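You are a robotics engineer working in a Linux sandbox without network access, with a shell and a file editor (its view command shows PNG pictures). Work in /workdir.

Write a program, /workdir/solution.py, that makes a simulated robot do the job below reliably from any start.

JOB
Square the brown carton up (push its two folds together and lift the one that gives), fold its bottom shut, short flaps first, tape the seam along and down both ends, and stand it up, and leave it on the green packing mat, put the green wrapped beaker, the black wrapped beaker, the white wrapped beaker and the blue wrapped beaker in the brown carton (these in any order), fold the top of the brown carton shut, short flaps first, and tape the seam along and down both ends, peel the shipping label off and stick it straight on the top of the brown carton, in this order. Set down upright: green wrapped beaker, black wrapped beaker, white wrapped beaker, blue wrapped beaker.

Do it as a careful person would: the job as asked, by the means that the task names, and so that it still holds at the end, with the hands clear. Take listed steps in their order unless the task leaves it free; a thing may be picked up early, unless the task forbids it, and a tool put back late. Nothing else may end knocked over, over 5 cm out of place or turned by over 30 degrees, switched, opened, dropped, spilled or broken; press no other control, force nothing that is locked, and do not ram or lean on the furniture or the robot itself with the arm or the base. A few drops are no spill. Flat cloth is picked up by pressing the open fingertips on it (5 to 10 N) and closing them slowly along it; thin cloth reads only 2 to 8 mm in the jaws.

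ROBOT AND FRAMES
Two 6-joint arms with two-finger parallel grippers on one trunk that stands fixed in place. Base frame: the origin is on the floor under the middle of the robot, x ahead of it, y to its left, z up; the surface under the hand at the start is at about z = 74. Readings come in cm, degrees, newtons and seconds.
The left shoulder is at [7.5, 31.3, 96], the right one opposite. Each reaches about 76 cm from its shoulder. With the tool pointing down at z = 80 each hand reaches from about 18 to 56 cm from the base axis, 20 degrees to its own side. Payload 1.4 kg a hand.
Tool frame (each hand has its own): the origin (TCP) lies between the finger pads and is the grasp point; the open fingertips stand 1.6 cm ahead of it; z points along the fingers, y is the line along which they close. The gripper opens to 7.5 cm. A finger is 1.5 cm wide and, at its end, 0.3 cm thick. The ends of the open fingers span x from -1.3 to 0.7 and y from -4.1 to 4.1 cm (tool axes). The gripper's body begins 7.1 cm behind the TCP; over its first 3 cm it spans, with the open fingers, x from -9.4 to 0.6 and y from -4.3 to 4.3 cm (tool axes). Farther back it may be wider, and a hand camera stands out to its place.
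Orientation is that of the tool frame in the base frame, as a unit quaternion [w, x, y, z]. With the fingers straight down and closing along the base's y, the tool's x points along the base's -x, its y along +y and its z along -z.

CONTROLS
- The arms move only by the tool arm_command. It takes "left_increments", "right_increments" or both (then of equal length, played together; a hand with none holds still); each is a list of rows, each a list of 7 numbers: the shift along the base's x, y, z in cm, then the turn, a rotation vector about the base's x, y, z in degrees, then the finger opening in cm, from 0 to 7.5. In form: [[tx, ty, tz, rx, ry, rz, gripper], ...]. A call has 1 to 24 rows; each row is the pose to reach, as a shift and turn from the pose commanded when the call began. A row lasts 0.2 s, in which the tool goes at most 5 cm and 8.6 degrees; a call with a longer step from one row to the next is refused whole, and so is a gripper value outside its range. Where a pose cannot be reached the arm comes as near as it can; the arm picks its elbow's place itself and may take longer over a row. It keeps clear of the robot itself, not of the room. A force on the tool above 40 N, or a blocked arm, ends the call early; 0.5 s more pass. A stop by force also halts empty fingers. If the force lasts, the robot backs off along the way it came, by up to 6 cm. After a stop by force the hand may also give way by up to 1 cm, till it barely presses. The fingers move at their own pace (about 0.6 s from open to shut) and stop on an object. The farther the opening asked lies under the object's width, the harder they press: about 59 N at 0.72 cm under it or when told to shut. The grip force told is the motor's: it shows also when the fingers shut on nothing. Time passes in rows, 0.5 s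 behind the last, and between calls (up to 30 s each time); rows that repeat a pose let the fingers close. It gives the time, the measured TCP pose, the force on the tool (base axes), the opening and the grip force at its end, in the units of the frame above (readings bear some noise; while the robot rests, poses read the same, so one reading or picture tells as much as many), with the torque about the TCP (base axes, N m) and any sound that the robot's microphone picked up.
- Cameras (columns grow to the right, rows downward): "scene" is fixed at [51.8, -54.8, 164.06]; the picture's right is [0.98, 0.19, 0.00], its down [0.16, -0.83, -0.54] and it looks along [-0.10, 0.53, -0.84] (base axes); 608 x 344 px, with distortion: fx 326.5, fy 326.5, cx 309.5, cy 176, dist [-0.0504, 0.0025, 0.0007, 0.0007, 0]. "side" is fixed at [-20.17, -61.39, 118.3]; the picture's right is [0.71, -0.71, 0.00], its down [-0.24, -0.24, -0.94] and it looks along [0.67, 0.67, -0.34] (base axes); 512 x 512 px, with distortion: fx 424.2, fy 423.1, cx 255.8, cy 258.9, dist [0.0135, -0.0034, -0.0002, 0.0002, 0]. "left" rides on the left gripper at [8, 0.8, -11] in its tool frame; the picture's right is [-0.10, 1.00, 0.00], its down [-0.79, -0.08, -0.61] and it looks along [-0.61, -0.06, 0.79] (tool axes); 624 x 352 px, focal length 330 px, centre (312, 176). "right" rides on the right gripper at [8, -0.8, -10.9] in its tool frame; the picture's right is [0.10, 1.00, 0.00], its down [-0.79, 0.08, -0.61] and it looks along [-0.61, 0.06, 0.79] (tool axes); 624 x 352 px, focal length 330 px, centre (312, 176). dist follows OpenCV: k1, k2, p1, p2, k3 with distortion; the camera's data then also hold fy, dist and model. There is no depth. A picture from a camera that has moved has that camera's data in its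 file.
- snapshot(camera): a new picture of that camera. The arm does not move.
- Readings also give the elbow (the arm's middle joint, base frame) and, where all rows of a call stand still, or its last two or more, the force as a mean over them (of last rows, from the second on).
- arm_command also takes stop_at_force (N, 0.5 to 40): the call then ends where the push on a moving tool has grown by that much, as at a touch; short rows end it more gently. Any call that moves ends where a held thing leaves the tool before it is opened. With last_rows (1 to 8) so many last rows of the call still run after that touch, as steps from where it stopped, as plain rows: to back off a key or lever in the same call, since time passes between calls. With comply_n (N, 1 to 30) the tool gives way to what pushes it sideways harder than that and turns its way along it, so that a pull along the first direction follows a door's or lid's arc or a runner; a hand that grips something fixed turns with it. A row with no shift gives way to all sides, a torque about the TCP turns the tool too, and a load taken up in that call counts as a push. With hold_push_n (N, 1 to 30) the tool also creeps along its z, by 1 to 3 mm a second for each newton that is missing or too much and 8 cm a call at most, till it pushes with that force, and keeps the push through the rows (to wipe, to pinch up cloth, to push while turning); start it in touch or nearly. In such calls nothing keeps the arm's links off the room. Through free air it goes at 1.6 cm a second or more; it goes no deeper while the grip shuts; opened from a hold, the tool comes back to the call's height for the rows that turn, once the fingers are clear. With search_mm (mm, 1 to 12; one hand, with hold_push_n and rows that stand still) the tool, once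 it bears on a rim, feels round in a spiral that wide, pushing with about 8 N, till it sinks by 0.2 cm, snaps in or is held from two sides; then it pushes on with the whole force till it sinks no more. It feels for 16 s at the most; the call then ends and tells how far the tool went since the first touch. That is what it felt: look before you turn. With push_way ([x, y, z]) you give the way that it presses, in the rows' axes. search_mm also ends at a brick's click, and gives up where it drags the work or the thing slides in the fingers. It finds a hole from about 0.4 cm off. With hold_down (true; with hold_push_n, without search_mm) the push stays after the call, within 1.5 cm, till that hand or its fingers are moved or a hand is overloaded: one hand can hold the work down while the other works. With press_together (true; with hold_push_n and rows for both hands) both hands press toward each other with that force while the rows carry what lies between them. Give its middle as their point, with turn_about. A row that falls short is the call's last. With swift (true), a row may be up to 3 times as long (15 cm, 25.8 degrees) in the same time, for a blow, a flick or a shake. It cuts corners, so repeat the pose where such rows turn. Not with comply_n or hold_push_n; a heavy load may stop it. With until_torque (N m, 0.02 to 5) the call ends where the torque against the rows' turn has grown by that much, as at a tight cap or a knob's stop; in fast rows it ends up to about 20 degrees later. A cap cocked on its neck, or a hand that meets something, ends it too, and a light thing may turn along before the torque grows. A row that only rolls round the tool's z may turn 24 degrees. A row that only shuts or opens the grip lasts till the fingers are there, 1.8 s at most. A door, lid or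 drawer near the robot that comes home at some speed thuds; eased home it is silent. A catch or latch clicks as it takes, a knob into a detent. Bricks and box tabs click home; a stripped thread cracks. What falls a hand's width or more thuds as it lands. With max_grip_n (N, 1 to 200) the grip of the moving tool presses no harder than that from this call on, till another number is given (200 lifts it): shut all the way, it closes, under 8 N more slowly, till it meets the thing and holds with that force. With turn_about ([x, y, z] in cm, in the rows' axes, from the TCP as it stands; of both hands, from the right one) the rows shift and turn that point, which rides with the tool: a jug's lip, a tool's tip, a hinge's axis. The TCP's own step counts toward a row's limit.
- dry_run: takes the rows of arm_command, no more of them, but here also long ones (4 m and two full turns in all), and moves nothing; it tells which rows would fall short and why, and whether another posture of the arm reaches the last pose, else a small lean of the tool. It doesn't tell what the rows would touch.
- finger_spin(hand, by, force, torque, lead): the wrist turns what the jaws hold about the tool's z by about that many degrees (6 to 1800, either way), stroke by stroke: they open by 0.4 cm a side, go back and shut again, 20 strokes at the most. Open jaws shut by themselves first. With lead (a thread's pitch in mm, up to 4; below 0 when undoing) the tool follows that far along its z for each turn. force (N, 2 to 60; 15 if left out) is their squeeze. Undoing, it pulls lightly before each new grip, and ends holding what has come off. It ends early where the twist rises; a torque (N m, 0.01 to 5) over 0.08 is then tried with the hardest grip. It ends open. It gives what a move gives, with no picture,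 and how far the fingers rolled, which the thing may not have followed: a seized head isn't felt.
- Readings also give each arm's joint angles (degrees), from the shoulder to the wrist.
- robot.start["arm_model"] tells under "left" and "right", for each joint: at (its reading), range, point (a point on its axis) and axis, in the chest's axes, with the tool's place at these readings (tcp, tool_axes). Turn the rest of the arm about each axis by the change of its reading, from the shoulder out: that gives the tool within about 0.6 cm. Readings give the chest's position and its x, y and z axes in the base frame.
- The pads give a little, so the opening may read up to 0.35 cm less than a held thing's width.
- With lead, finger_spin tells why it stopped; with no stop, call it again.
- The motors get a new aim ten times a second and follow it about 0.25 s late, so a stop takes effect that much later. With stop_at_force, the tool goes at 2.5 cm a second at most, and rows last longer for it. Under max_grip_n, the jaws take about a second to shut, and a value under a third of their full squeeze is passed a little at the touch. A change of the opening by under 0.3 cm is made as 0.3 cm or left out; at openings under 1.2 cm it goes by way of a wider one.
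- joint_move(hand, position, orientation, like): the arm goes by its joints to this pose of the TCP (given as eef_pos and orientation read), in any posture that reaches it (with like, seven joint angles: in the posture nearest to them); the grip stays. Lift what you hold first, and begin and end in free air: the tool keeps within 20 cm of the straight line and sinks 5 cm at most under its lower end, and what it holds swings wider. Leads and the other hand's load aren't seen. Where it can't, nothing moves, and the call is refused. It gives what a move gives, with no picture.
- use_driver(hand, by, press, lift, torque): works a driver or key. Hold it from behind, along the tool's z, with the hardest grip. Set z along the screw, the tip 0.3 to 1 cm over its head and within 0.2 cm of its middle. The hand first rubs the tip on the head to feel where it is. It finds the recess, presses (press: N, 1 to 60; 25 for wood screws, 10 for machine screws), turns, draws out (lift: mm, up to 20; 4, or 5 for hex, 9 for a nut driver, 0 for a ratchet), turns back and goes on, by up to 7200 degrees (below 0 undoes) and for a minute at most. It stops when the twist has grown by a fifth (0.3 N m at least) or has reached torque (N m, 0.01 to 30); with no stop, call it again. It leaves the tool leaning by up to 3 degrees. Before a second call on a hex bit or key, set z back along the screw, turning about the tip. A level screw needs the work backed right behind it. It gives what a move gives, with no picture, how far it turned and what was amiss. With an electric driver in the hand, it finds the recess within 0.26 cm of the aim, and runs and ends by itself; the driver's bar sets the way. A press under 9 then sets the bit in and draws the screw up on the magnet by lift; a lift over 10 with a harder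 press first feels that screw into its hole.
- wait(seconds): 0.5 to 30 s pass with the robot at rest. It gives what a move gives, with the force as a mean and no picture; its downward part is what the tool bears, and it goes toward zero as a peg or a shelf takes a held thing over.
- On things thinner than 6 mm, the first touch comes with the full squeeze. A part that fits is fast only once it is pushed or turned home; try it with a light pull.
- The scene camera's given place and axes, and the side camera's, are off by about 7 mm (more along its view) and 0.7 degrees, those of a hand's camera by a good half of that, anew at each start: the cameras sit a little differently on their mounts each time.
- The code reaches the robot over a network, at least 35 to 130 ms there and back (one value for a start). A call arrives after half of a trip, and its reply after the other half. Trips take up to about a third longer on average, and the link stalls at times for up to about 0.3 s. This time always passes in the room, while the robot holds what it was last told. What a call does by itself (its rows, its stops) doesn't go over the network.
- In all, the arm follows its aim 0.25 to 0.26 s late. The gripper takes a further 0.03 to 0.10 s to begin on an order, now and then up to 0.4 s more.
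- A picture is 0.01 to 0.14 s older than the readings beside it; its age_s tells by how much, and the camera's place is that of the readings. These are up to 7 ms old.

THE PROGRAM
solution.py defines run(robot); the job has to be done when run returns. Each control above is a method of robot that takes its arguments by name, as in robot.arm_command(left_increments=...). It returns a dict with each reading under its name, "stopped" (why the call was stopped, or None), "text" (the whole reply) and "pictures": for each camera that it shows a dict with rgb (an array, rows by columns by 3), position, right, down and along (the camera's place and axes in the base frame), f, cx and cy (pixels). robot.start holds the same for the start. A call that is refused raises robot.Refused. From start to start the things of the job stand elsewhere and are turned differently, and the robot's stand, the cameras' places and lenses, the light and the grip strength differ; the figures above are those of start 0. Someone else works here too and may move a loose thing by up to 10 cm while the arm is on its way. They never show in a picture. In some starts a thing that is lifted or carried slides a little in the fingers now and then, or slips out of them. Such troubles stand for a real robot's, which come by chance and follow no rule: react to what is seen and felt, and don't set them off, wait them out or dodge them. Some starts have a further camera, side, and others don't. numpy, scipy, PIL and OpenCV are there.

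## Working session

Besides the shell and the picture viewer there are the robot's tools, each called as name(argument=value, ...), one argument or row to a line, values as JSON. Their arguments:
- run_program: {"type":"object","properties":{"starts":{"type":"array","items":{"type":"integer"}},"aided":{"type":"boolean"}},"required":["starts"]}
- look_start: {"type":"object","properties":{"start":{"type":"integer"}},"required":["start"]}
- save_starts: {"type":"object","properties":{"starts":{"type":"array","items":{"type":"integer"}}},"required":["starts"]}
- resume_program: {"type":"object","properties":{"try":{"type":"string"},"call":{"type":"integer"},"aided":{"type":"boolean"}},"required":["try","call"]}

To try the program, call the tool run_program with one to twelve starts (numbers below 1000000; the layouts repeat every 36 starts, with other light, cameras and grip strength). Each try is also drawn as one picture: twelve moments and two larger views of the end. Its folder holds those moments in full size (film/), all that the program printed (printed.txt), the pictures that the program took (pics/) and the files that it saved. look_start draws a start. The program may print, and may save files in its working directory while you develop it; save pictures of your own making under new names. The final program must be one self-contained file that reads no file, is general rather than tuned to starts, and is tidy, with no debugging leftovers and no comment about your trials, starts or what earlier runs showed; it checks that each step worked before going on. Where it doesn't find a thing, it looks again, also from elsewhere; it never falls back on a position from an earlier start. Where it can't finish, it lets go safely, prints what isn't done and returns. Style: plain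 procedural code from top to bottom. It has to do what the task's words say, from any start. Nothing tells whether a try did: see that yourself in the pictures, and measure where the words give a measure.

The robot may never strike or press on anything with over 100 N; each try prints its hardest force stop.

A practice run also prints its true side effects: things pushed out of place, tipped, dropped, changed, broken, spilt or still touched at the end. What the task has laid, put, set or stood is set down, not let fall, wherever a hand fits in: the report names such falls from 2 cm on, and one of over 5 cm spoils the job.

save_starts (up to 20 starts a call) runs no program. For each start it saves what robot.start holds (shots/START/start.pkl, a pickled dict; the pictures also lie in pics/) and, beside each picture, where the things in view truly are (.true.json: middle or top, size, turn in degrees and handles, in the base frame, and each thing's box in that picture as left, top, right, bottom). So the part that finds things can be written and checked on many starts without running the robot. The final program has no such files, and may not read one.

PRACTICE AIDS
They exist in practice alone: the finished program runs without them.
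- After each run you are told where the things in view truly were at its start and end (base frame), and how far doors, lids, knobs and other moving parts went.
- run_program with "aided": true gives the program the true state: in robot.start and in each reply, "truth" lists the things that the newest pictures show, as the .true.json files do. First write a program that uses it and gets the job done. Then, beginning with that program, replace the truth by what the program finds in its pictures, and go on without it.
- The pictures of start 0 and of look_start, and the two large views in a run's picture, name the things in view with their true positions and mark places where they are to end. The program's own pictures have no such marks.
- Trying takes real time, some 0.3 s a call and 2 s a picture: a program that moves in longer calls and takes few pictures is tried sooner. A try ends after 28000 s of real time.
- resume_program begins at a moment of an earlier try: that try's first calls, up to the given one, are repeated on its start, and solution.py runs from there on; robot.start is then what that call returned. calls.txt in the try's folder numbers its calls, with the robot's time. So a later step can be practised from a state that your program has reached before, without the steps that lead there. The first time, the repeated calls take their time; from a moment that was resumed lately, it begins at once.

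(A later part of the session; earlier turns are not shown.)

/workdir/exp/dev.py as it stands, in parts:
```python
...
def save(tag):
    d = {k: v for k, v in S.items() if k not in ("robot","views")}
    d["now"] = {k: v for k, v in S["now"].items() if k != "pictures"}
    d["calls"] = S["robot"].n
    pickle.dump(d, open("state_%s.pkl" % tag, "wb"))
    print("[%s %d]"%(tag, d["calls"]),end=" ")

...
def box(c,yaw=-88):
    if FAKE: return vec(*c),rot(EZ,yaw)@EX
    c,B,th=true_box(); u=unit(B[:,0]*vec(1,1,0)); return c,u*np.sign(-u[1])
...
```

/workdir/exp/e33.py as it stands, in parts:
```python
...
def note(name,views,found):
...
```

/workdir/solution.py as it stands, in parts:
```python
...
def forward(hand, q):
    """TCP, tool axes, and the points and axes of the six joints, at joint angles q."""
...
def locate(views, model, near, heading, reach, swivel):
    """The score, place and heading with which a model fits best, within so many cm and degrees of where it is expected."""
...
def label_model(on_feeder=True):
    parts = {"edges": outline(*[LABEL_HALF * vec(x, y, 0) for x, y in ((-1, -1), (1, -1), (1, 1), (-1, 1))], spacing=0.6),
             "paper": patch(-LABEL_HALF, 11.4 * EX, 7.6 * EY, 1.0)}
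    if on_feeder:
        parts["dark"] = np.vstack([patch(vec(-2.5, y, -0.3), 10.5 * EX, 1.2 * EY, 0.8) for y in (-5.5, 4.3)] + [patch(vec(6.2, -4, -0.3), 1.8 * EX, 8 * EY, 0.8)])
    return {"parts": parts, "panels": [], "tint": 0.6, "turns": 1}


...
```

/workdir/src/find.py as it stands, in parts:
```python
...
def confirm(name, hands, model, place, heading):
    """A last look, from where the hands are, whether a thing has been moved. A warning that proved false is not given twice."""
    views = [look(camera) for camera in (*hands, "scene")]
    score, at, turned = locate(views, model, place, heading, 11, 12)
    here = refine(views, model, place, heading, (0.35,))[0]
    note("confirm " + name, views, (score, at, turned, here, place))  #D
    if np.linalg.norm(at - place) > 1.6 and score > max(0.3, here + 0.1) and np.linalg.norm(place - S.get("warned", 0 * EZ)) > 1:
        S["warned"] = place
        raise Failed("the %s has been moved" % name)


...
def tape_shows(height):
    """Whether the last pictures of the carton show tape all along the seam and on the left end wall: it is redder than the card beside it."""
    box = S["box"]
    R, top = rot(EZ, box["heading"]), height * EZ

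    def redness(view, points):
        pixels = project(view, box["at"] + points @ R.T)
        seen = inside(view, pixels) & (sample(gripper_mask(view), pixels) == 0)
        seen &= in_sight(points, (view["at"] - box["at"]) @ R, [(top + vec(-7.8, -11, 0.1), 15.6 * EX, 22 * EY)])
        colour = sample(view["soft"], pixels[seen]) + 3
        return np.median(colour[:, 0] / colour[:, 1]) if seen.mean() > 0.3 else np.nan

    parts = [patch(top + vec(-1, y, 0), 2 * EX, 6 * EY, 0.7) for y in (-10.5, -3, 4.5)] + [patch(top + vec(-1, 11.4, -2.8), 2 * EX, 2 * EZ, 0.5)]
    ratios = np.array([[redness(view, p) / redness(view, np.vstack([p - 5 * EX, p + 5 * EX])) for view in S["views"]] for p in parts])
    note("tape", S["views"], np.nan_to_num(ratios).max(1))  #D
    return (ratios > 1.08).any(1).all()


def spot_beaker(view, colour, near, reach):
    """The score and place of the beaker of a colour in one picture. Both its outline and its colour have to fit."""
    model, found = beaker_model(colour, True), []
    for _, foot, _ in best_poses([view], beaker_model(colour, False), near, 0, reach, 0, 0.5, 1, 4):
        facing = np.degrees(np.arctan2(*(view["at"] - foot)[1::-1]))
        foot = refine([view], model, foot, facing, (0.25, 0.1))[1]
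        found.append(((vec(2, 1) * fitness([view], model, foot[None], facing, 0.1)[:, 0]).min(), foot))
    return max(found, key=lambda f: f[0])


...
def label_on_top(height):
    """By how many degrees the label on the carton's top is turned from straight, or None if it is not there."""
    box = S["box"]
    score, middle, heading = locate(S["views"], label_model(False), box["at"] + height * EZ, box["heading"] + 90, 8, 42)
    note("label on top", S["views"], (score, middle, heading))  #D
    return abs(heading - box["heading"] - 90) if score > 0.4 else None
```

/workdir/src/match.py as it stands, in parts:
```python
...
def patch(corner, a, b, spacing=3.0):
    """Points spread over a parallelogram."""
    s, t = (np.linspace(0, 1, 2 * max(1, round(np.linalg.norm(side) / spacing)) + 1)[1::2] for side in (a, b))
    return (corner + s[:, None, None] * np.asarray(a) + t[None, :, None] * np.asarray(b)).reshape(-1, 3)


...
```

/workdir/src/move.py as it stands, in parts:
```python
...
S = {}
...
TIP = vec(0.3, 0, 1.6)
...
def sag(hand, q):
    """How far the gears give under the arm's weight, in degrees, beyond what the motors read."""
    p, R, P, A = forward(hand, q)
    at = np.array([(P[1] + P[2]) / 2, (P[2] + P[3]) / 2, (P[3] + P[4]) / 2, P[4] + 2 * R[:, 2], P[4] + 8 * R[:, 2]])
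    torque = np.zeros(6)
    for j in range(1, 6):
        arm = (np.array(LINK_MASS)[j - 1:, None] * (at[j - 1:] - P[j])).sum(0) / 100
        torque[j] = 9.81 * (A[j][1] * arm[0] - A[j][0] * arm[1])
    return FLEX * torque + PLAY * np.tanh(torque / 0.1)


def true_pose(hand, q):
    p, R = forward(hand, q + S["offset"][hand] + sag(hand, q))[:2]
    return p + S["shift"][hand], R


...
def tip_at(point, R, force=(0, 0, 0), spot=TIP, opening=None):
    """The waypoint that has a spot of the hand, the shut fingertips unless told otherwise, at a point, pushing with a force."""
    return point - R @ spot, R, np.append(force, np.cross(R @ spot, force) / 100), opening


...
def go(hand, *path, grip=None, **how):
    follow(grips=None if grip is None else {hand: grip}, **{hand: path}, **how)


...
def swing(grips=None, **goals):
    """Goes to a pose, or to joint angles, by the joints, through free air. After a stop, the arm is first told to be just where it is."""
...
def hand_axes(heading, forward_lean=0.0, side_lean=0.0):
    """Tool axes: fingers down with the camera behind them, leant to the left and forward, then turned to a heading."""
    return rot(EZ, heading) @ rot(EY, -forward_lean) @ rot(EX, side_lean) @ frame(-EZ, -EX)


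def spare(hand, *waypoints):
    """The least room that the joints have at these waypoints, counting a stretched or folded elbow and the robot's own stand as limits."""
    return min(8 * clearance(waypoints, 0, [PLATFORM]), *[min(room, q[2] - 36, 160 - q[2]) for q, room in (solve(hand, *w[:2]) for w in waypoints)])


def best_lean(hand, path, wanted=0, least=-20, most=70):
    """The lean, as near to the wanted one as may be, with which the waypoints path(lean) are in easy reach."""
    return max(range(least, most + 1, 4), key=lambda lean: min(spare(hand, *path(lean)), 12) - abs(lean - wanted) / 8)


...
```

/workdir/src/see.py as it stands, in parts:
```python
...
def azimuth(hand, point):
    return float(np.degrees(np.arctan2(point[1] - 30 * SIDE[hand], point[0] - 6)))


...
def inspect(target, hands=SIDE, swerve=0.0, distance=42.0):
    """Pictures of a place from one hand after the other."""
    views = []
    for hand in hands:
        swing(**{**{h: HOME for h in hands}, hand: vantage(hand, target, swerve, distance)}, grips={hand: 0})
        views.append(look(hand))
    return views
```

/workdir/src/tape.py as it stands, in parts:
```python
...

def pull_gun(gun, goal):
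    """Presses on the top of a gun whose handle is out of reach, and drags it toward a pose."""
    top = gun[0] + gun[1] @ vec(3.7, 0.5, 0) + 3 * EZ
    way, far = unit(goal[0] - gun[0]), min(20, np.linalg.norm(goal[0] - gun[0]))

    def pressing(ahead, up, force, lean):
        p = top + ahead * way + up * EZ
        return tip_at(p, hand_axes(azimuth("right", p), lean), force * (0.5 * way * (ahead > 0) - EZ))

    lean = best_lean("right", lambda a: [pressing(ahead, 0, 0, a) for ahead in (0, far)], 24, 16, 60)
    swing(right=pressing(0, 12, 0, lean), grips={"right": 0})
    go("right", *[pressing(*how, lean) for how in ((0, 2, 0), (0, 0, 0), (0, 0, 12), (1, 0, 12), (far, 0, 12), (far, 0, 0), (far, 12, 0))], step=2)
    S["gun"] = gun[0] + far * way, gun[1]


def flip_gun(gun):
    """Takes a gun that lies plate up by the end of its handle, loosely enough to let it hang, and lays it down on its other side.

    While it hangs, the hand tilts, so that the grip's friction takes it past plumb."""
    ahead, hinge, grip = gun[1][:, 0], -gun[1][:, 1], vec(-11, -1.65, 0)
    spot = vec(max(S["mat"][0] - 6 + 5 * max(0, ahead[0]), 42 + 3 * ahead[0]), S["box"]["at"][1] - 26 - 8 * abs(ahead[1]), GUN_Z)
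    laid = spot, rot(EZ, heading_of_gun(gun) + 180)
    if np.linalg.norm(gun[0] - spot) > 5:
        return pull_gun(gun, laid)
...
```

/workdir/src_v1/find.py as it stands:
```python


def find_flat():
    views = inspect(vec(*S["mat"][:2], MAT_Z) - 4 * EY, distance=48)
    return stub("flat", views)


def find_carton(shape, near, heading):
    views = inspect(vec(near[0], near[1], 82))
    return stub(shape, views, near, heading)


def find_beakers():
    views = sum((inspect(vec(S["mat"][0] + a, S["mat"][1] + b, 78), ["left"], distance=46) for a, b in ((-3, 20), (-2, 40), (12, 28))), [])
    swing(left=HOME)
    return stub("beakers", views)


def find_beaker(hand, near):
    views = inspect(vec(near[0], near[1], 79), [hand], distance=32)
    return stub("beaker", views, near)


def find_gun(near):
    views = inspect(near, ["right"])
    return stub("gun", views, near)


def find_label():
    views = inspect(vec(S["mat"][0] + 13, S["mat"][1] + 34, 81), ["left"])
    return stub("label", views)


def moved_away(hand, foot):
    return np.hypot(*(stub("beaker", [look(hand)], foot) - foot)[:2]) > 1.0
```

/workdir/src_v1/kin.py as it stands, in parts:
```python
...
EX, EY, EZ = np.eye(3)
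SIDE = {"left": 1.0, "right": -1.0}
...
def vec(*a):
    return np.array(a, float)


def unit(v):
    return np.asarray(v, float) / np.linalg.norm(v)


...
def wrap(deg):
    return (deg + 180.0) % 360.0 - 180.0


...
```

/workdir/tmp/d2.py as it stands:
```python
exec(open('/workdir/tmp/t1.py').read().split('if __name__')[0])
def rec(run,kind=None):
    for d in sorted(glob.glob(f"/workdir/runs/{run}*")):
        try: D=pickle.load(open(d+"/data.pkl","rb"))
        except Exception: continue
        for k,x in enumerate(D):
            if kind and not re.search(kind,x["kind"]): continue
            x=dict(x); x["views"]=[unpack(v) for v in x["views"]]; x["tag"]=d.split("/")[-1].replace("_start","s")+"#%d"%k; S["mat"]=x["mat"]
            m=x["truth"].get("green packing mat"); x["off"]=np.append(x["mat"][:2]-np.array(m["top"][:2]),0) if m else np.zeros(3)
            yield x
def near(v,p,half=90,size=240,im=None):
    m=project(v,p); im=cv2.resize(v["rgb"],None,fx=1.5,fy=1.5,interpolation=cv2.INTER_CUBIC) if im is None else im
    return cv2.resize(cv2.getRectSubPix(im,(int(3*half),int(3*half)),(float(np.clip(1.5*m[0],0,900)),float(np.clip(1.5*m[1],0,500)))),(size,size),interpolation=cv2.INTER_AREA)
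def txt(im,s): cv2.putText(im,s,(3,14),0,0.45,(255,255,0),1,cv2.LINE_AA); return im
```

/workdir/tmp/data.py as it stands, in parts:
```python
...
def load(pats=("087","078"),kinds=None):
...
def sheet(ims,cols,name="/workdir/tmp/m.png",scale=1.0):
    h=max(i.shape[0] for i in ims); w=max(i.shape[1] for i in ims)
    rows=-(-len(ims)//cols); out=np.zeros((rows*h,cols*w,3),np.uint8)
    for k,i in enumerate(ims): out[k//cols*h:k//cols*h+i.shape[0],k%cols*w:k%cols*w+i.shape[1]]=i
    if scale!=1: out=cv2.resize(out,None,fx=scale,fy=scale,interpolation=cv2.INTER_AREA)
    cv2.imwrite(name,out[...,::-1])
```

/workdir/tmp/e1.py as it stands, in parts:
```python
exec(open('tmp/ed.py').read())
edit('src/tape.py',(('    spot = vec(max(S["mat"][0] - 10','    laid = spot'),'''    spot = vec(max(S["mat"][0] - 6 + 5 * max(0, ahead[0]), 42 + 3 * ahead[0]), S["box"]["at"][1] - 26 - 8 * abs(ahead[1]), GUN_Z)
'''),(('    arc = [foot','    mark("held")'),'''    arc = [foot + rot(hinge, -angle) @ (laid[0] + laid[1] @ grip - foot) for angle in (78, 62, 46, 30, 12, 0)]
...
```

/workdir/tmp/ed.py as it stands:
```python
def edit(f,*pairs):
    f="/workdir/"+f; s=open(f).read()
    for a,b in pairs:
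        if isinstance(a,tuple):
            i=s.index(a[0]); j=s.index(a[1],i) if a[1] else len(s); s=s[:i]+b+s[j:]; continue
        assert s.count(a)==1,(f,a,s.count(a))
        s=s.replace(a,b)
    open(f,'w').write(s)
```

View /workdir/tmp/m.png

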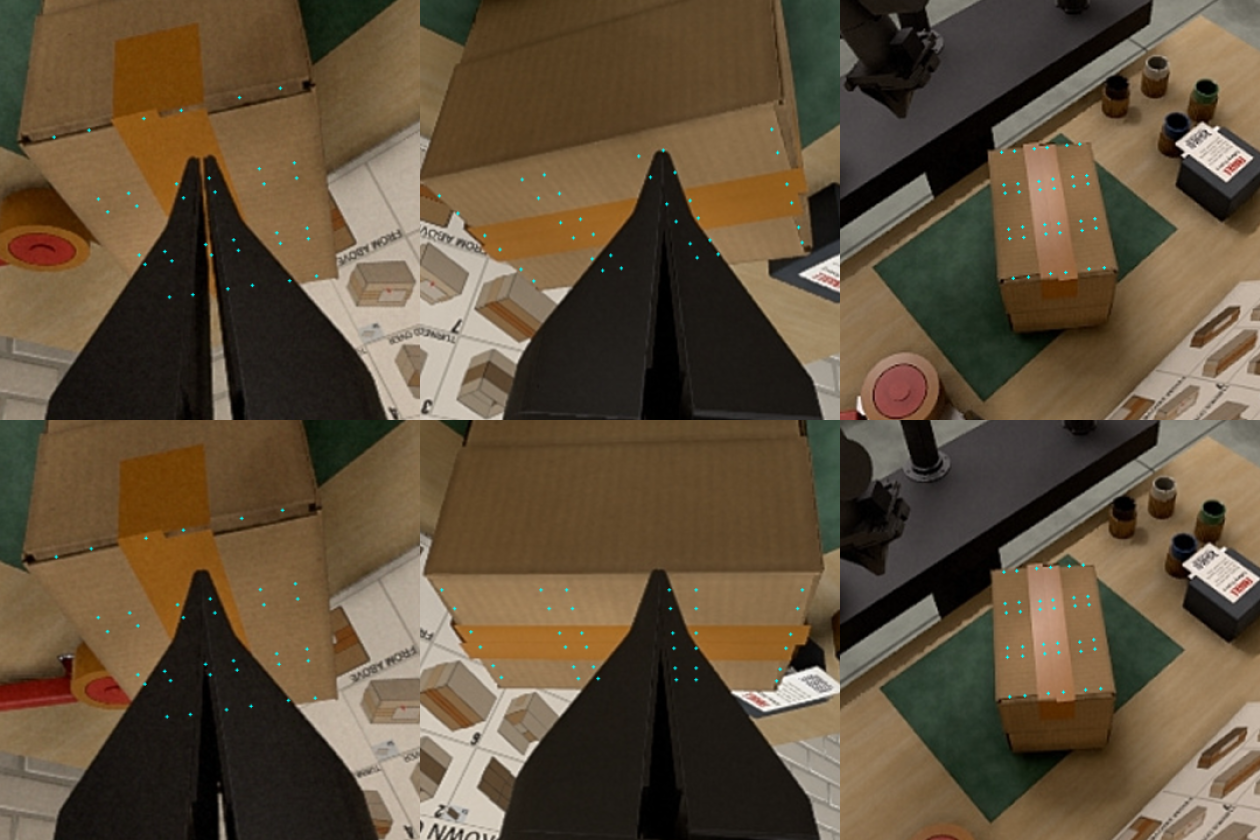

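```bash
cd /workdir && sed -n 303,340p runs/101_start127/calls.txt | cut -c1-60 | tr '\n' ';'; cat > tmp/a2.py <<'E'
exec(open('/workdir/tmp/d2.py').read())
st=pickle.load(open('runs/101_start127/state_s3.pkl','rb')); S.update({k:st[k] for k in("offset","shift","mount")})
L=pickle.load(open('runs/101_start127/log.pkl','rb'))
for e in L[-44:-22]:
    sent,drag,q,ft=e["right"]; p,R=true_pose("right",q); ps,Rs=true_pose("right",sent)
    print((p+R@TIP).round(1),(ps+Rs@TIP).round(1),R[:,2].round(2),ft[:3].round(0),q.round(0))
ims=[]
for x in rec("101_start127","^tape gun"):
    if x["call"] in (322,342): ims+=[v["rgb"] for v in x["views"]]
sheet(ims,2)
E
python3 tmp/a2.py; ls runs/101_start127/film
```

```text
303 671.0 s arm_command;304 672.7 s arm_command;305 674.7 s arm_command;306 678.8 s arm_command;307 680.7 s arm_command;308 683.1 s arm_command;309 684.0 s joint_move;310 684.8 s joint_move;311 689.5 s arm_command;312 693.9 s arm_command;313 694.0 s snapshot;314 698.4 s arm_command;315 698.6 s snapshot;316 698.8 s snapshot;317 703.5 s arm_command;318 703.6 s snapshot;319 703.8 s snapshot;320 713.0 s arm_command;321 713.2 s snapshot;322 713.3 s snapshot;323 715.0 s arm_command;324 717.9 s arm_command;325 720.8 s arm_command;326 725.1 s arm_command;327 726.0 s joint_move;328 726.9 s joint_move;329 731.0 s arm_command;330 733.8 s arm_command;331 733.9 s snapshot;332 734.0 s snapshot;333 735.8 s arm_command;334 738.4 s arm_command;335 743.7 s arm_command;336 748.7 s arm_command;337 750.6 s arm_command;338 750.8 s snapshot;339 750.9 s snapshot;340 761.4 s arm_command;[ 45.4 -42.7  75.3] [ 45.4 -42.9  75.9] [ 0.13 -0.1  -0.99] [1. 0. 0.] [-17.  44.  91.  33.  92.   3.]
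[ 41.3 -46.8  91.7] [ 41.5 -46.9  92.4] [ 0.36 -0.17 -0.92] [ 0. -0. -0.] [-26.  13. 101.  39.  88.   3.]
[ 32.1 -41.7 100.3] [ 32.1 -41.6 100.7] [ 0.13 -0.06 -0.99] [0. 0. 0.] [-25.   5.  90.  75.  88.   3.]
[ 46.3 -46.   98.2] [ 46.6 -45.8  98. ] [ 0.28  0.06 -0.96] [-3.  1. -0.] [-23.  32.  58.  74.  79. -32.]
[ 46.4 -46.   98.3] [ 46.6 -45.8  98. ] [ 0.28  0.06 -0.96] [-2.  0.  0.] [-23.  32.  58.  74.  79. -32.]
[ 59.5 -41.4  92.2] [ 59.6 -41.3  91.8] [ 0.41 -0.08 -0.91] [-4.  1. -1.] [-13.  53.  37.  62.  88.   3.]
[ 44.3 -43.   75.6] [ 44.5 -43.2  76. ] [ 0.12 -0.1  -0.99] [ 2. -0. -1.] [-18.  43.  94.  32.  92.   3.]
[ 41.3 -46.5  91.6] [ 41.5 -46.5  92.4] [ 0.37 -0.17 -0.92] [-0.  0. -2.] [-26.  13. 102.  39.  88.   3.]
[ 32.  -41.6 100.1] [ 32.1 -41.6 100.7] [ 0.13 -0.06 -0.99] [-0.  0. -2.] [-25.   5.  90.  75.  88.   3.]
[ 46.  -46.2  98.3] [ 46.4 -46.   98. ] [ 0.28  0.06 -0.96] [-3.  0. -2.] [-23.  31.  59.  74.  79. -32.]
[ 46.1 -46.2  98.3] [ 46.4 -46.   98. ] [ 0.28  0.06 -0.96] [-2.  1. -1.] [-23.  31.  58.  74.  79. -32.]
[ 59.2 -41.3  92.3] [ 59.4 -41.3  91.8] [ 0.41 -0.08 -0.91] [-4.  2. -2.] [-13.  52.  39.  62.  88.   3.]
[ 44.2 -42.8  75.5] [ 44.4 -43.1  76. ] [ 0.12 -0.09 -0.99] [ 1. -0. -1.] [-18.  42.  94.  32.  92.   3.]
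[ 41.4 -46.3  91.8] [ 41.6 -46.3  92.4] [ 0.37 -0.17 -0.92] [ 2. -1.  0.] [-26.  12. 102.  39.  88.   3.]
[ 32.1 -41.7 100. ] [ 32.1 -41.6 100.7] [ 0.12 -0.06 -0.99] [ 0. -0. -1.] [-25.   5.  90.  74.  88.   2.]
[ 43.8 -46.2  98.3] [ 44.2 -46.2  98. ] [ 0.27  0.06 -0.96] [-2.  0. -1.] [-24.  26.  67.  71.  79. -32.]
[ 43.8 -46.2  98.3] [ 44.2 -46.2  98. ] [ 0.27  0.06 -0.96] [-1.  0. -1.] [-24.  26.  67.  71.  79. -32.]
[ 58.3 -41.8  92.2] [ 58.5 -41.8  91.8] [ 0.41 -0.09 -0.91] [-4.  1. -1.] [-13.  48.  46.  58.  88.   3.]
[ 44.9 -42.9  75.6] [ 44.7 -43.   75.9] [ 0.14 -0.09 -0.99] [ 2.  0. -1.] [-18.  43.  93.  32.  91.   3.]
[ 41.2 -46.4  91.6] [ 41.6 -46.3  92.4] [ 0.36 -0.17 -0.92] [-0. -0. -0.] [-26.  12. 102.  39.  88.   3.]
[ 32.1 -41.8 100.2] [ 32.1 -41.6 100.7] [ 0.12 -0.06 -0.99] [ 1.  0. -1.] [-25.   5.  89.  75.  88.   3.]
[ 45.2 -46.6  98.3] [ 45.8 -46.7  98. ] [ 0.27  0.06 -0.96] [-1.  0. -2.] [-24.  30.  61.  73.  79. -32.]
00_0s.png
01_105s.png
02_185s.png
03_344s.png
04_440s.png
05_581s.png
06_668s.png
07_778s.png
08_816s.png
09_862s.png
10_898s.png
11_933s.png
```

View /workdir/tmp/m.png

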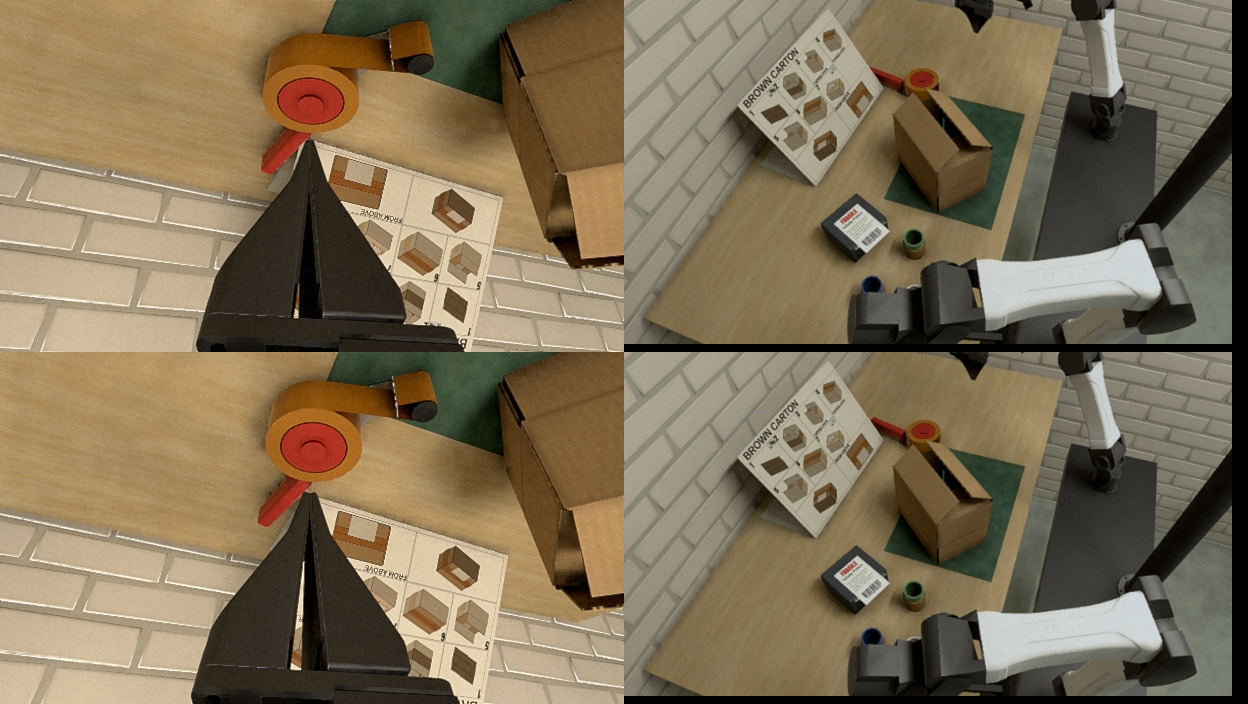

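```bash
cd /workdir && python3 - <<'E'
exec(open('tmp/ed.py').read())
edit('src/tape.py',(('def pull_gun(gun, goal):','def flip_gun(gun):'),'''def pull_gun(gun, goal):
    """Drags a gun whose handle is out of reach toward a pose: by pressing on its plate, or by hooking behind its roll or the knob on it."""
    side, hub = gun[1][2, 2], gun[0] + gun[1] @ vec(3.7, 1, 0) + 3 * EZ
    way, far = unit(goal[0] - gun[0]), min(20, np.linalg.norm(goal[0] - gun[0]))
    heading = azimuth("right", hub) + np.clip(wrap(np.degrees(np.arctan2(-way[1], -way[0])) - azimuth("right", hub)), -30, 30)

    def pressing(ahead, up, force, lean):
        return tip_at(hub + ahead * way + up * EZ, hand_axes(heading, lean), force * (0.5 * way * (ahead > 0) - EZ))

    behind, opening, force = (0, 0, 12) if side < 0 else (7.2, 4, 5) if spare("right", pressing(-7.2, 0, 0, 40)) > 4 else (2.6, 1, 8)
    lean = best_lean("right", lambda a: [pressing(ahead, 0, 0, a) for ahead in (-behind, far)], 24, 16, 44)
    print("pull", behind, lean)  #D
    swing(right=pressing(-behind, 10, 0, lean), grips={"right": opening})
    path = ((-behind, 2, 0), (-behind, 0, 0), (-behind, 0, force), (1 - behind, 0, force), (far - behind, 0, force), (far - behind, 0, 0), (far - behind - 1, 12, 0))
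    go("right", *[pressing(*how, lean) for how in path], step=2)
    S["gun"] = gun[0] + far * way, gun[1]


'''))
edit('src/find.py',(('    parts = [patch(top + vec(-1, y, 0)','def spot_beaker'),'''    parts = [patch(top + vec(-1, y, 0), 2 * EX, 6 * EY, 0.7) for y in (-10.5, -3, 4.5)] + [patch(top + vec(-1, 11.4, -2.8), 2 * EX, 2 * EZ, 0.5)]
    views = list(S["views"])
    for swerve in (None, 20, -20):
        if swerve:
            views += inspect(box["at"] + top + 4 * EX, SIDE, swerve, 36)
        ratios = np.array([[redness(view, p) / redness(view, np.vstack([p - 5 * EX, p + 5 * EX])) for view in views] for p in parts])
        note("tape", views[-3:], np.nan_to_num(ratios).max(1))  #D
        if (ratios > 1.08).any(1).all() or not (ratios > 1.08).any():
            break
    return (ratios > 1.08).any(1).all()


'''),
('''    """Whether the last pictures of the carton show tape all along the seam and on the left end wall: it is redder than the card beside it."""''',
'''    """Whether pictures of the carton show tape all along the seam and on the left end wall: it is redder than the card beside it.

    If the last pictures show only a part of it, the hands look again from elsewhere."""'''))
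E
cat >> exp/e33.py <<'E'
E
python3 mk.py exp/e33.py 101_start127 s3
```

```text
resume 101_start127 call 239
```

resume_program(
  try="101_start127",
  call=316,
  aided=true,
)

```text
start 127: the program ran to its end; ended at 761 s after 30 calls; force stops 0; side effects: none; picture: runs/102_start127/film.png
truly, at the start (base frame, cm): brown carton middle [47.6, -16.6, 74.4], turned -101.0 degrees; green packing mat top [42.5, -20.0, 74.2], turned -90.0 degrees; green wrapped beaker middle [44.2, 13.1, 77.6], turned 53.0 degrees; brown carton inside top [43.2, -15.8, 82.0], turned -101.0 degrees; black wrapped beaker middle [32.8, 21.1, 77.6], turned -55.0 degrees; white wrapped beaker middle [31.0, 10.5, 77.6], turned -19.0 degrees; blue wrapped beaker middle [48.9, 27.2, 77.6], turned -115.0 degrees; shipping label middle [56.9, 14.8, 81.5], turned -113.0 degrees; brown carton front bottom flap middle [38.9, -15.0, 74.4], turned to 0.0 degrees (shut 90.0, open 0.0); brown carton left bottom flap middle [39.9, -11.6, 75.0], turned to 0.0 degrees (shut 90.0, open 0.0); brown carton back bottom flap middle [36.0, -29.7, 75.3], turned to 0.0 degrees (shut 90.0, open 0.0); brown carton left wall middle [48.3, -13.2, 75.0], turned to 2.0 degrees (shut 90.0, open 0.0); brown carton right bottom flap middle [35.7, -33.2, 74.6], turned to -0.0 degrees (shut 90.0, open 0.0); brown carton back wall middle [44.7, -31.4, 75.3], turned to 178.0 degrees (shut 90.0, open 0.0); brown carton right wall middle [44.1, -34.8, 74.6], turned to 2.0 degrees (shut 90.0, open 0.0); brown carton left top flap middle [56.6, -14.8, 75.0], turned to 0.0 degrees (shut 90.0, open 0.0)
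truly, at the end (base frame, cm): brown carton middle [40.5, -17.5, 86.8], turned -41.0 degrees; green packing mat top [42.5, -20.0, 74.2], turned -90.0 degrees; green wrapped beaker middle [44.2, 13.1, 77.6], turned 53.0 degrees; brown carton inside top [45.5, -11.7, 91.3], turned -41.0 degrees; black wrapped beaker middle [32.8, 21.1, 77.6], turned -55.0 degrees; white wrapped beaker middle [39.3, 26.1, 77.6], turned 11.0 degrees; blue wrapped beaker middle [48.9, 27.2, 77.6], turned -115.0 degrees; shipping label middle [56.9, 14.8, 81.5], turned -113.0 degrees; red tape gun middle [45.3, -47.4, 77.0], turned 50.0 degrees; brown carton front bottom flap middle [42.5, -15.2, 94.2], turned to 53.2 degrees (shut 90.0, open 0.0); brown carton right bottom flap middle [51.3, -16.6, 91.6], turned to 88.2 degrees (shut 90.0, open 0.0); brown carton front top flap middle [40.6, -17.5, 78.0], turned to 1.7 degrees (shut 90.0, open 0.0); brown carton right wall middle [54.2, -19.1, 86.8], turned to 88.5 degrees (shut 90.0, open 0.0); brown carton left bottom flap middle [40.0, -7.1, 91.6], turned to 88.2 degrees (shut 90.0, open 0.0); brown carton back bottom flap middle [48.8, -8.4, 94.2], turned to 53.1 degrees (shut 90.0, open 0.0); brown carton right top flap middle [54.2, -19.1, 78.4], turned to -0.0 degrees (shut 90.0, open 0.0)
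truly, parts that move: brown carton front bottom flap turns from 90 (shut) to 0 (open) degrees: 0 at the start, -1.8 to 90.3 on the way, 53.2 at the end; brown carton left bottom flap turns from 90 (shut) to 0 (open) degrees: 0 at the start, 0 to 144 on the way, 88.2 at the end; brown carton back bottom flap turns from 90 (shut) to 0 (open) degrees: 0 at the start, -1.7 to 90.3 on the way, 53.1 at the end; brown carton left wall turns from 90 (shut) to 0 (open) degrees: 2 at the start, 2 to 92.6 on the way, 88.5 at the end; brown carton right bottom flap turns from 90 (shut) to 0 (open) degrees: -0 at the start, -0 to 143 on the way, 88.2 at the end; brown carton back wall turns from 90 (shut) to 0 (open) degrees: 178 at the start, 45 to 178 on the way, 91.5 at the end; brown carton right wall turns from 90 (shut) to 0 (open) degrees: 2 at the start, 2 to 135 on the way, 88.5 at the end; brown carton left top flap turns from 90 (shut) to 0 (open) degrees: 0 at the start, 0 to 0.2 on the way, 0.2 at the end
```

```bash
cd /workdir && head -c 2500 runs/102_start127/printed.txt | sed 's/  *$//' | head -40; cat > tmp/a3.py <<'E'
exec(open('/workdir/tmp/d2.py').read())
import sys
for x in rec(sys.argv[1],"^tape gun"): print(x["call"],[np.round(a,1).tolist() for a in x["found"]],end="; ")
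E
python3 tmp/a3.py 102
```

```text
state match [0.0]
pull 7.2 40
ALL DONE t=761
243 [0.7, [63.9, -40.6, 76.9], 168.2, 1]; 246 [0.7, [63.9, -40.8, 76.9], 168.5, 1]; 254 [0.8, [46.0, -46.7, 76.9], 161.9, 1]; 268 [0.9, [44.4, -47.7, 76.9], 50.0, 1]; 
```

```bash
cd /workdir; for d in runs/089_* runs/093_* runs/101_*; do python3 - $d <<'E'
import sys,re
t=open(sys.argv[1]+'/printed.txt',errors='ignore').read(); st='s0'; out=[]
for m in re.finditer(r'\[(s\d+) \d+\]|#(\d+) ([^\n]*left the tool)|Hitch: ([^\n]*)|#\d+:(thud[^ ]*)',t):
    if m.group(1): st=m.group(1)
    elif m.group(3): out.append("<#%s %s>"%(m.group(2),m.group(3).replace('the held thing left the tool','').replace('stopped in ','')))
    elif m.group(5): out.append(st+":"+m.group(5))
    else: out.append(st+":"+m.group(4).replace('the ',''))
if out: print(sys.argv[1][5:],'; '.join(out)[:420])
E
done
```

```text
089_start15 s9:a hand met something
089_start22 <#501 row 6 (left hand): >; s5:white beaker slipped out; s7:tape does not take on end wall; s7:tape gun has slid in fingers; s7:a hand met something; s7:tape does not take on end wall
089_start29 s5:green beaker has been moved
089_start6 <#280 heard: thud / row 12 (right hand): >; s3:tape gun slipped out
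089_start9 s1:fold did not give; s1:fold did not give; s1:fold did not give; s1:a hand met something; s3:tape does not take on end wall
093_start10 s5:fingers missed white beaker; s6:a short flap did not go down; s6:a short flap did not go down; s6:a short flap did not go down
093_start11 s5:carton has been moved; s5:white beaker has been moved
093_start12 s4:carton has been moved; s5:white beaker has been moved
093_start3 s5:fingers missed blue beaker
093_start5 s4:carton has been moved
093_start6 <#471 row 4 (right hand): >; s5:black beaker slipped out
093_start8 <#286 heard: thud / row 13 (right hand): >; s3:tape gun slipped out
093_start9 s5:black beaker has been moved; s5:black beaker has been moved
101_start124 s1:blue beaker has been moved; s1:fingers missed blue beaker
101_start127 <#306 row 16 (right hand): >; s3:tape gun slipped out; s3:a hand met something
101_start131 <#474 row 6 (right hand): >; s5:white beaker slipped out
101_start133 s5:fingers missed blue beaker
101_start135 s1:fingers missed green beaker; <#364 heard: thud / row 15 (right hand): >; s3:tape gun slipped out
101_start136 s5:fingers missed blue beaker; s5:green beaker has been moved
```

```bash
cd /workdir && cat > tmp/a4.py <<'E'
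exec(open('/workdir/tmp/d2.py').read())
for run in ("093_start10","093_start3","101_start124","101_start133","101_start135","101_start136"):
    D=pickle.load(open(f'runs/{run}/data.pkl','rb')); print(run)
    E=[x for x in D if "beaker" in x["kind"]]
    for k,x in enumerate(E):
        if x["kind"]=="beakers" and k>1 and E[k-1]["kind"].startswith("confirm"):
            c=E[k-1]["kind"][8:].split()[0]; off=x["mat"][:2]-np.array(D[0]["truth"].get("green packing mat",{"top":x["mat"]})["top"][:2])
            tr=lambda y:np.round(np.array(y["truth"].get(c+" wrapped beaker",{"centre":[np.nan]*3})["centre"][:2])+off,1)
            a,b=E[k-2],E[k-1]
            nxt=next((y for y in E[k:] if c+" wrapped beaker" in y["truth"]),x)
            if x["call"]-b["call"]<16: print("  ",c,"find",a["call"],np.round(a["found"][1][:2],1),tr(a),"confirm",b["call"],"%.2f here %.2f"%(b["found"][0],b["found"][2]),np.round(b["found"][1][:2],1),tr(b),"after",nxt["call"],tr(nxt), list(b["pose"].values())[0][0].round(0),list(b["pose"].values())[1][0].round(0))
E
python3 tmp/a4.py
```

```text
093_start10
   white find 372 [39.4 12.2] [39.3 12.3] confirm 374 0.35 here 0.35 [39.7 12.2] [39.3 12.3] after 381 [41.3 19.6] [40. 12. 91.] [ 32. -43. 103.]
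093_start3
   blue find 450 [56.8 20.8] [56.4 20.9] confirm 452 0.15 here 0.15 [56.8 20.8] [56.4 20.9] after 459 [59.6 29. ] [57. 21. 91.] [ 32. -42. 102.]
101_start124
   blue find 75 [56.   8.4] [56.1  8.4] confirm 77 0.10 here 0.10 [56.4  8.4] [56.1  8.4] after 81 [56.1  8.4] [56.  8. 91.] [ 34. -27. 103.]
   blue find 87 [56.   8.4] [56.1  8.4] confirm 89 0.07 here 0.07 [56.3  8.4] [56.1  8.4] after 96 [49.2 13. ] [56.  8. 91.] [ 33. -42. 102.]
101_start133
   blue find 377 [38.  26.2] [37.7 26.3] confirm 379 0.22 here 0.22 [38.1 26.2] [37.7 26.3] after 386 [39.9 19.7] [38. 26. 91.] [ 33. -43. 103.]
101_start135
   green find 74 [34.2 15.9] [34. 16.] confirm 76 0.27 here 0.27 [34.4 16. ] [34. 16.] after 83 [28.  17.8] [34. 16. 91.] [ 25. -33. 100.]
101_start136
   blue find 406 [48.4 16.4] [48.1 16.2] confirm 408 0.24 here 0.24 [48.4 16.4] [48.1 16.2] after 415 [45.  10.1] [48. 16. 91.] [ 31. -43. 103.]
   green find 491 [63.7  9. ] [63.4  8.9] confirm 493 0.01 here 0.00 [58.7 -3.3] [63.4  8.9] after 497 [63.4  8.9] [64.  9. 91.] [ 31. -43. 103.]
```

```bash
cd /workdir && python3 fin.py && python3 -c "
from PIL import Image
im=Image.open('runs/101_start132/film.png'); print(im.size); w,h=im.size; im.crop((0,int(h*0.5),w,h)).save('tmp/m.png')"; ls runs/101_start132/pics | tail -8
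```

```text
2028 lines; unused [] undefined []
 unused in sag {'p'}
 unused in confirm {'turned'}
 unused in label_on_top {'middle'}
(1280, 1000)
724_scene.json
724_scene.png
730_left.json
730_left.png
732_right.json
732_right.png
733_scene.json
733_scene.png
```

View /workdir/tmp/m.png

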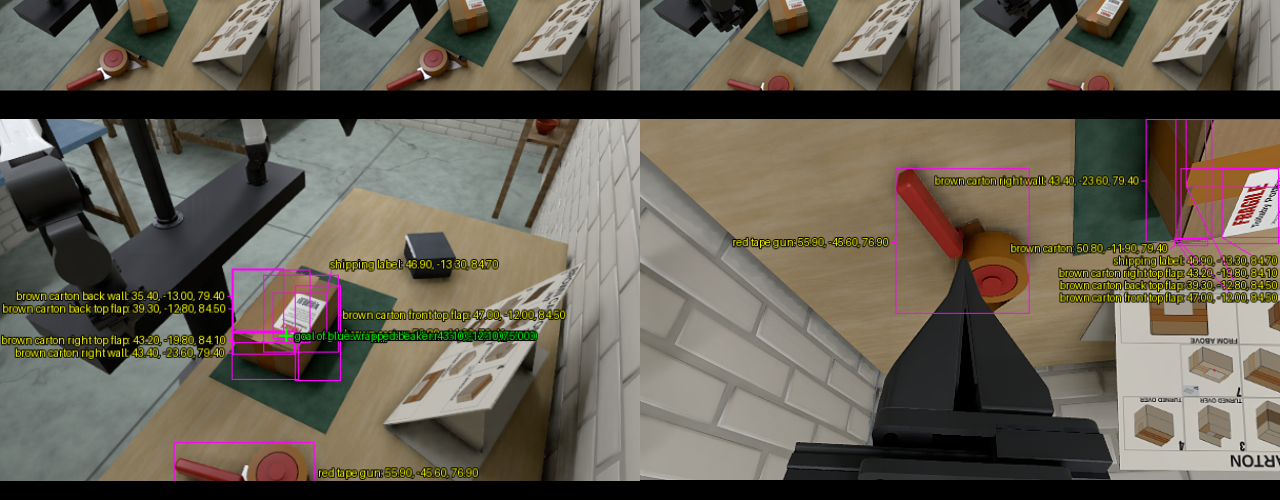

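```bash
cd /workdir && python3 - <<'E'
import cv2,numpy as np
P='runs/101_start132/pics/'
a,b,c=(cv2.imread(P+f) for f in('730_left.png','732_right.png','733_scene.png'))
d=cv2.imread('runs/097_start8/pics/373_right.png')[15:135,400:560]
up=lambda x,w,h:cv2.resize(x,(w,h),interpolation=cv2.INTER_CUBIC)
cv2.imwrite('tmp/m.png',np.vstack([np.hstack([a,b]),np.hstack([up(c,624,352),up(d[::-1,::-1],624,352)])]))
E
```

```text
(no output)
```

View /workdir/tmp/m.png

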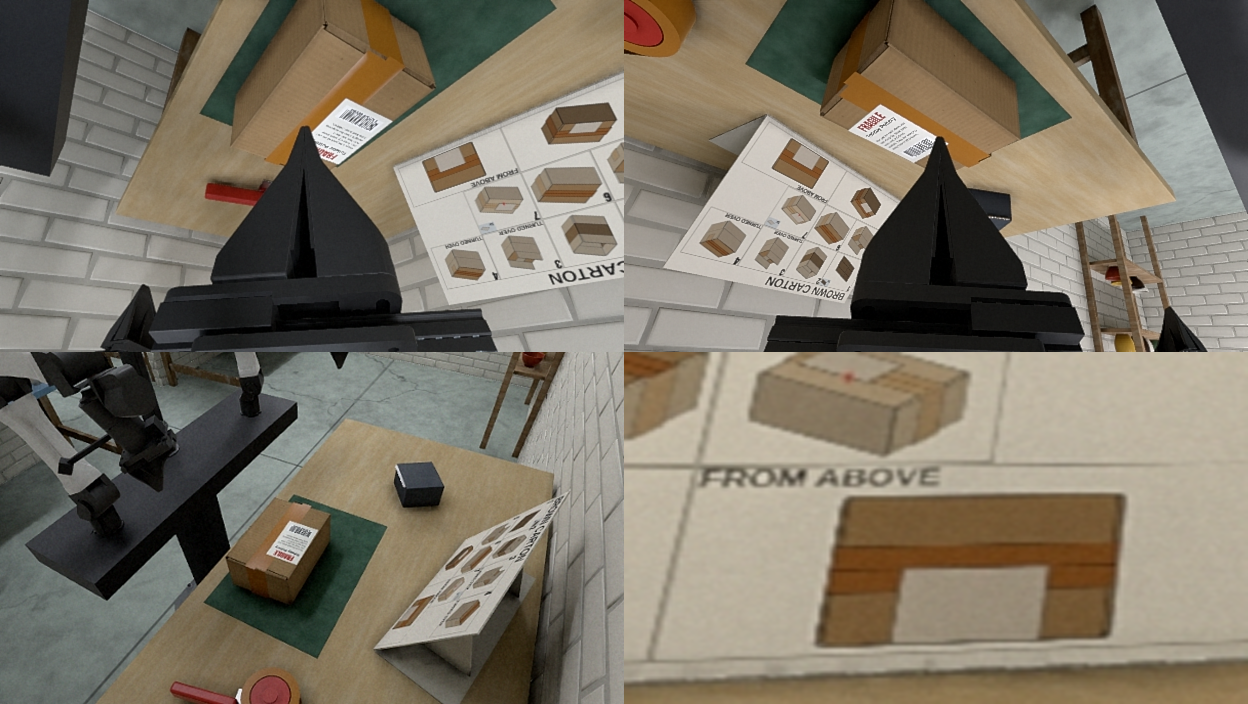

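```bash
cd /workdir && python3 - <<'E'
exec(open('tmp/ed.py').read())
edit('src/move.py',("    p, R, P, A = forward(hand, q)\n    at = np.array([(P[1]","    _, R, P, A = forward(hand, q)\n    at = np.array([(P[1]"),
("S = {}\n","S = {}  # all that is known and planned: the robot, the calibration, the arms' goals and the things' places\n"))
edit('src/find.py',("    score, at, turned = locate(views, model, place, heading, 11, 12)","    score, at, _ = locate(views, model, place, heading, 11, 12)"),
("(score, at, turned, here, place)","(score, at, _, here, place)"),
("    score, middle, heading = locate(S[\"views\"], label_model(False)","    score, _, heading = locate(S[\"views\"], label_model(False)"),
("(score, middle, heading))  #D","(score, _, heading))  #D"))
E
python3 mk.py exp/all.py && python3 fake.py 20 2>&1 | tail -2 | cut -c1-100; python3 fin.py; head -16 solution.py; cp solution.py tmp/final_v1.py
```

```text
20 [ 42.5 -25. ] 387 calls; leant: {'look_round/fb/inspect l': 10, 'tape_bottom/seal/place_carton/sh
2028 lines; unused [] undefined []
"""Squares up, tapes, fills, shuts and labels a carton with two arms. Lengths are in cm, angles in degrees, forces in N.

The arms and cameras are first calibrated on the packing mat. Each step then finds its things by fitting models of them
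to pictures, and is done again where the pictures or the readings show that it did not work."""
import re

import numpy as np
import cv2
from scipy.spatial.transform import Rotation as Rot
from scipy.optimize import least_squares

EX, EY, EZ = np.eye(3)
SIDE = {"left": 1.0, "right": -1.0}
LIMITS = np.array([[-148, 173], [-88, 118], [2, 175], [-88, 88], [2, 178], [-118, 118]], float)
```

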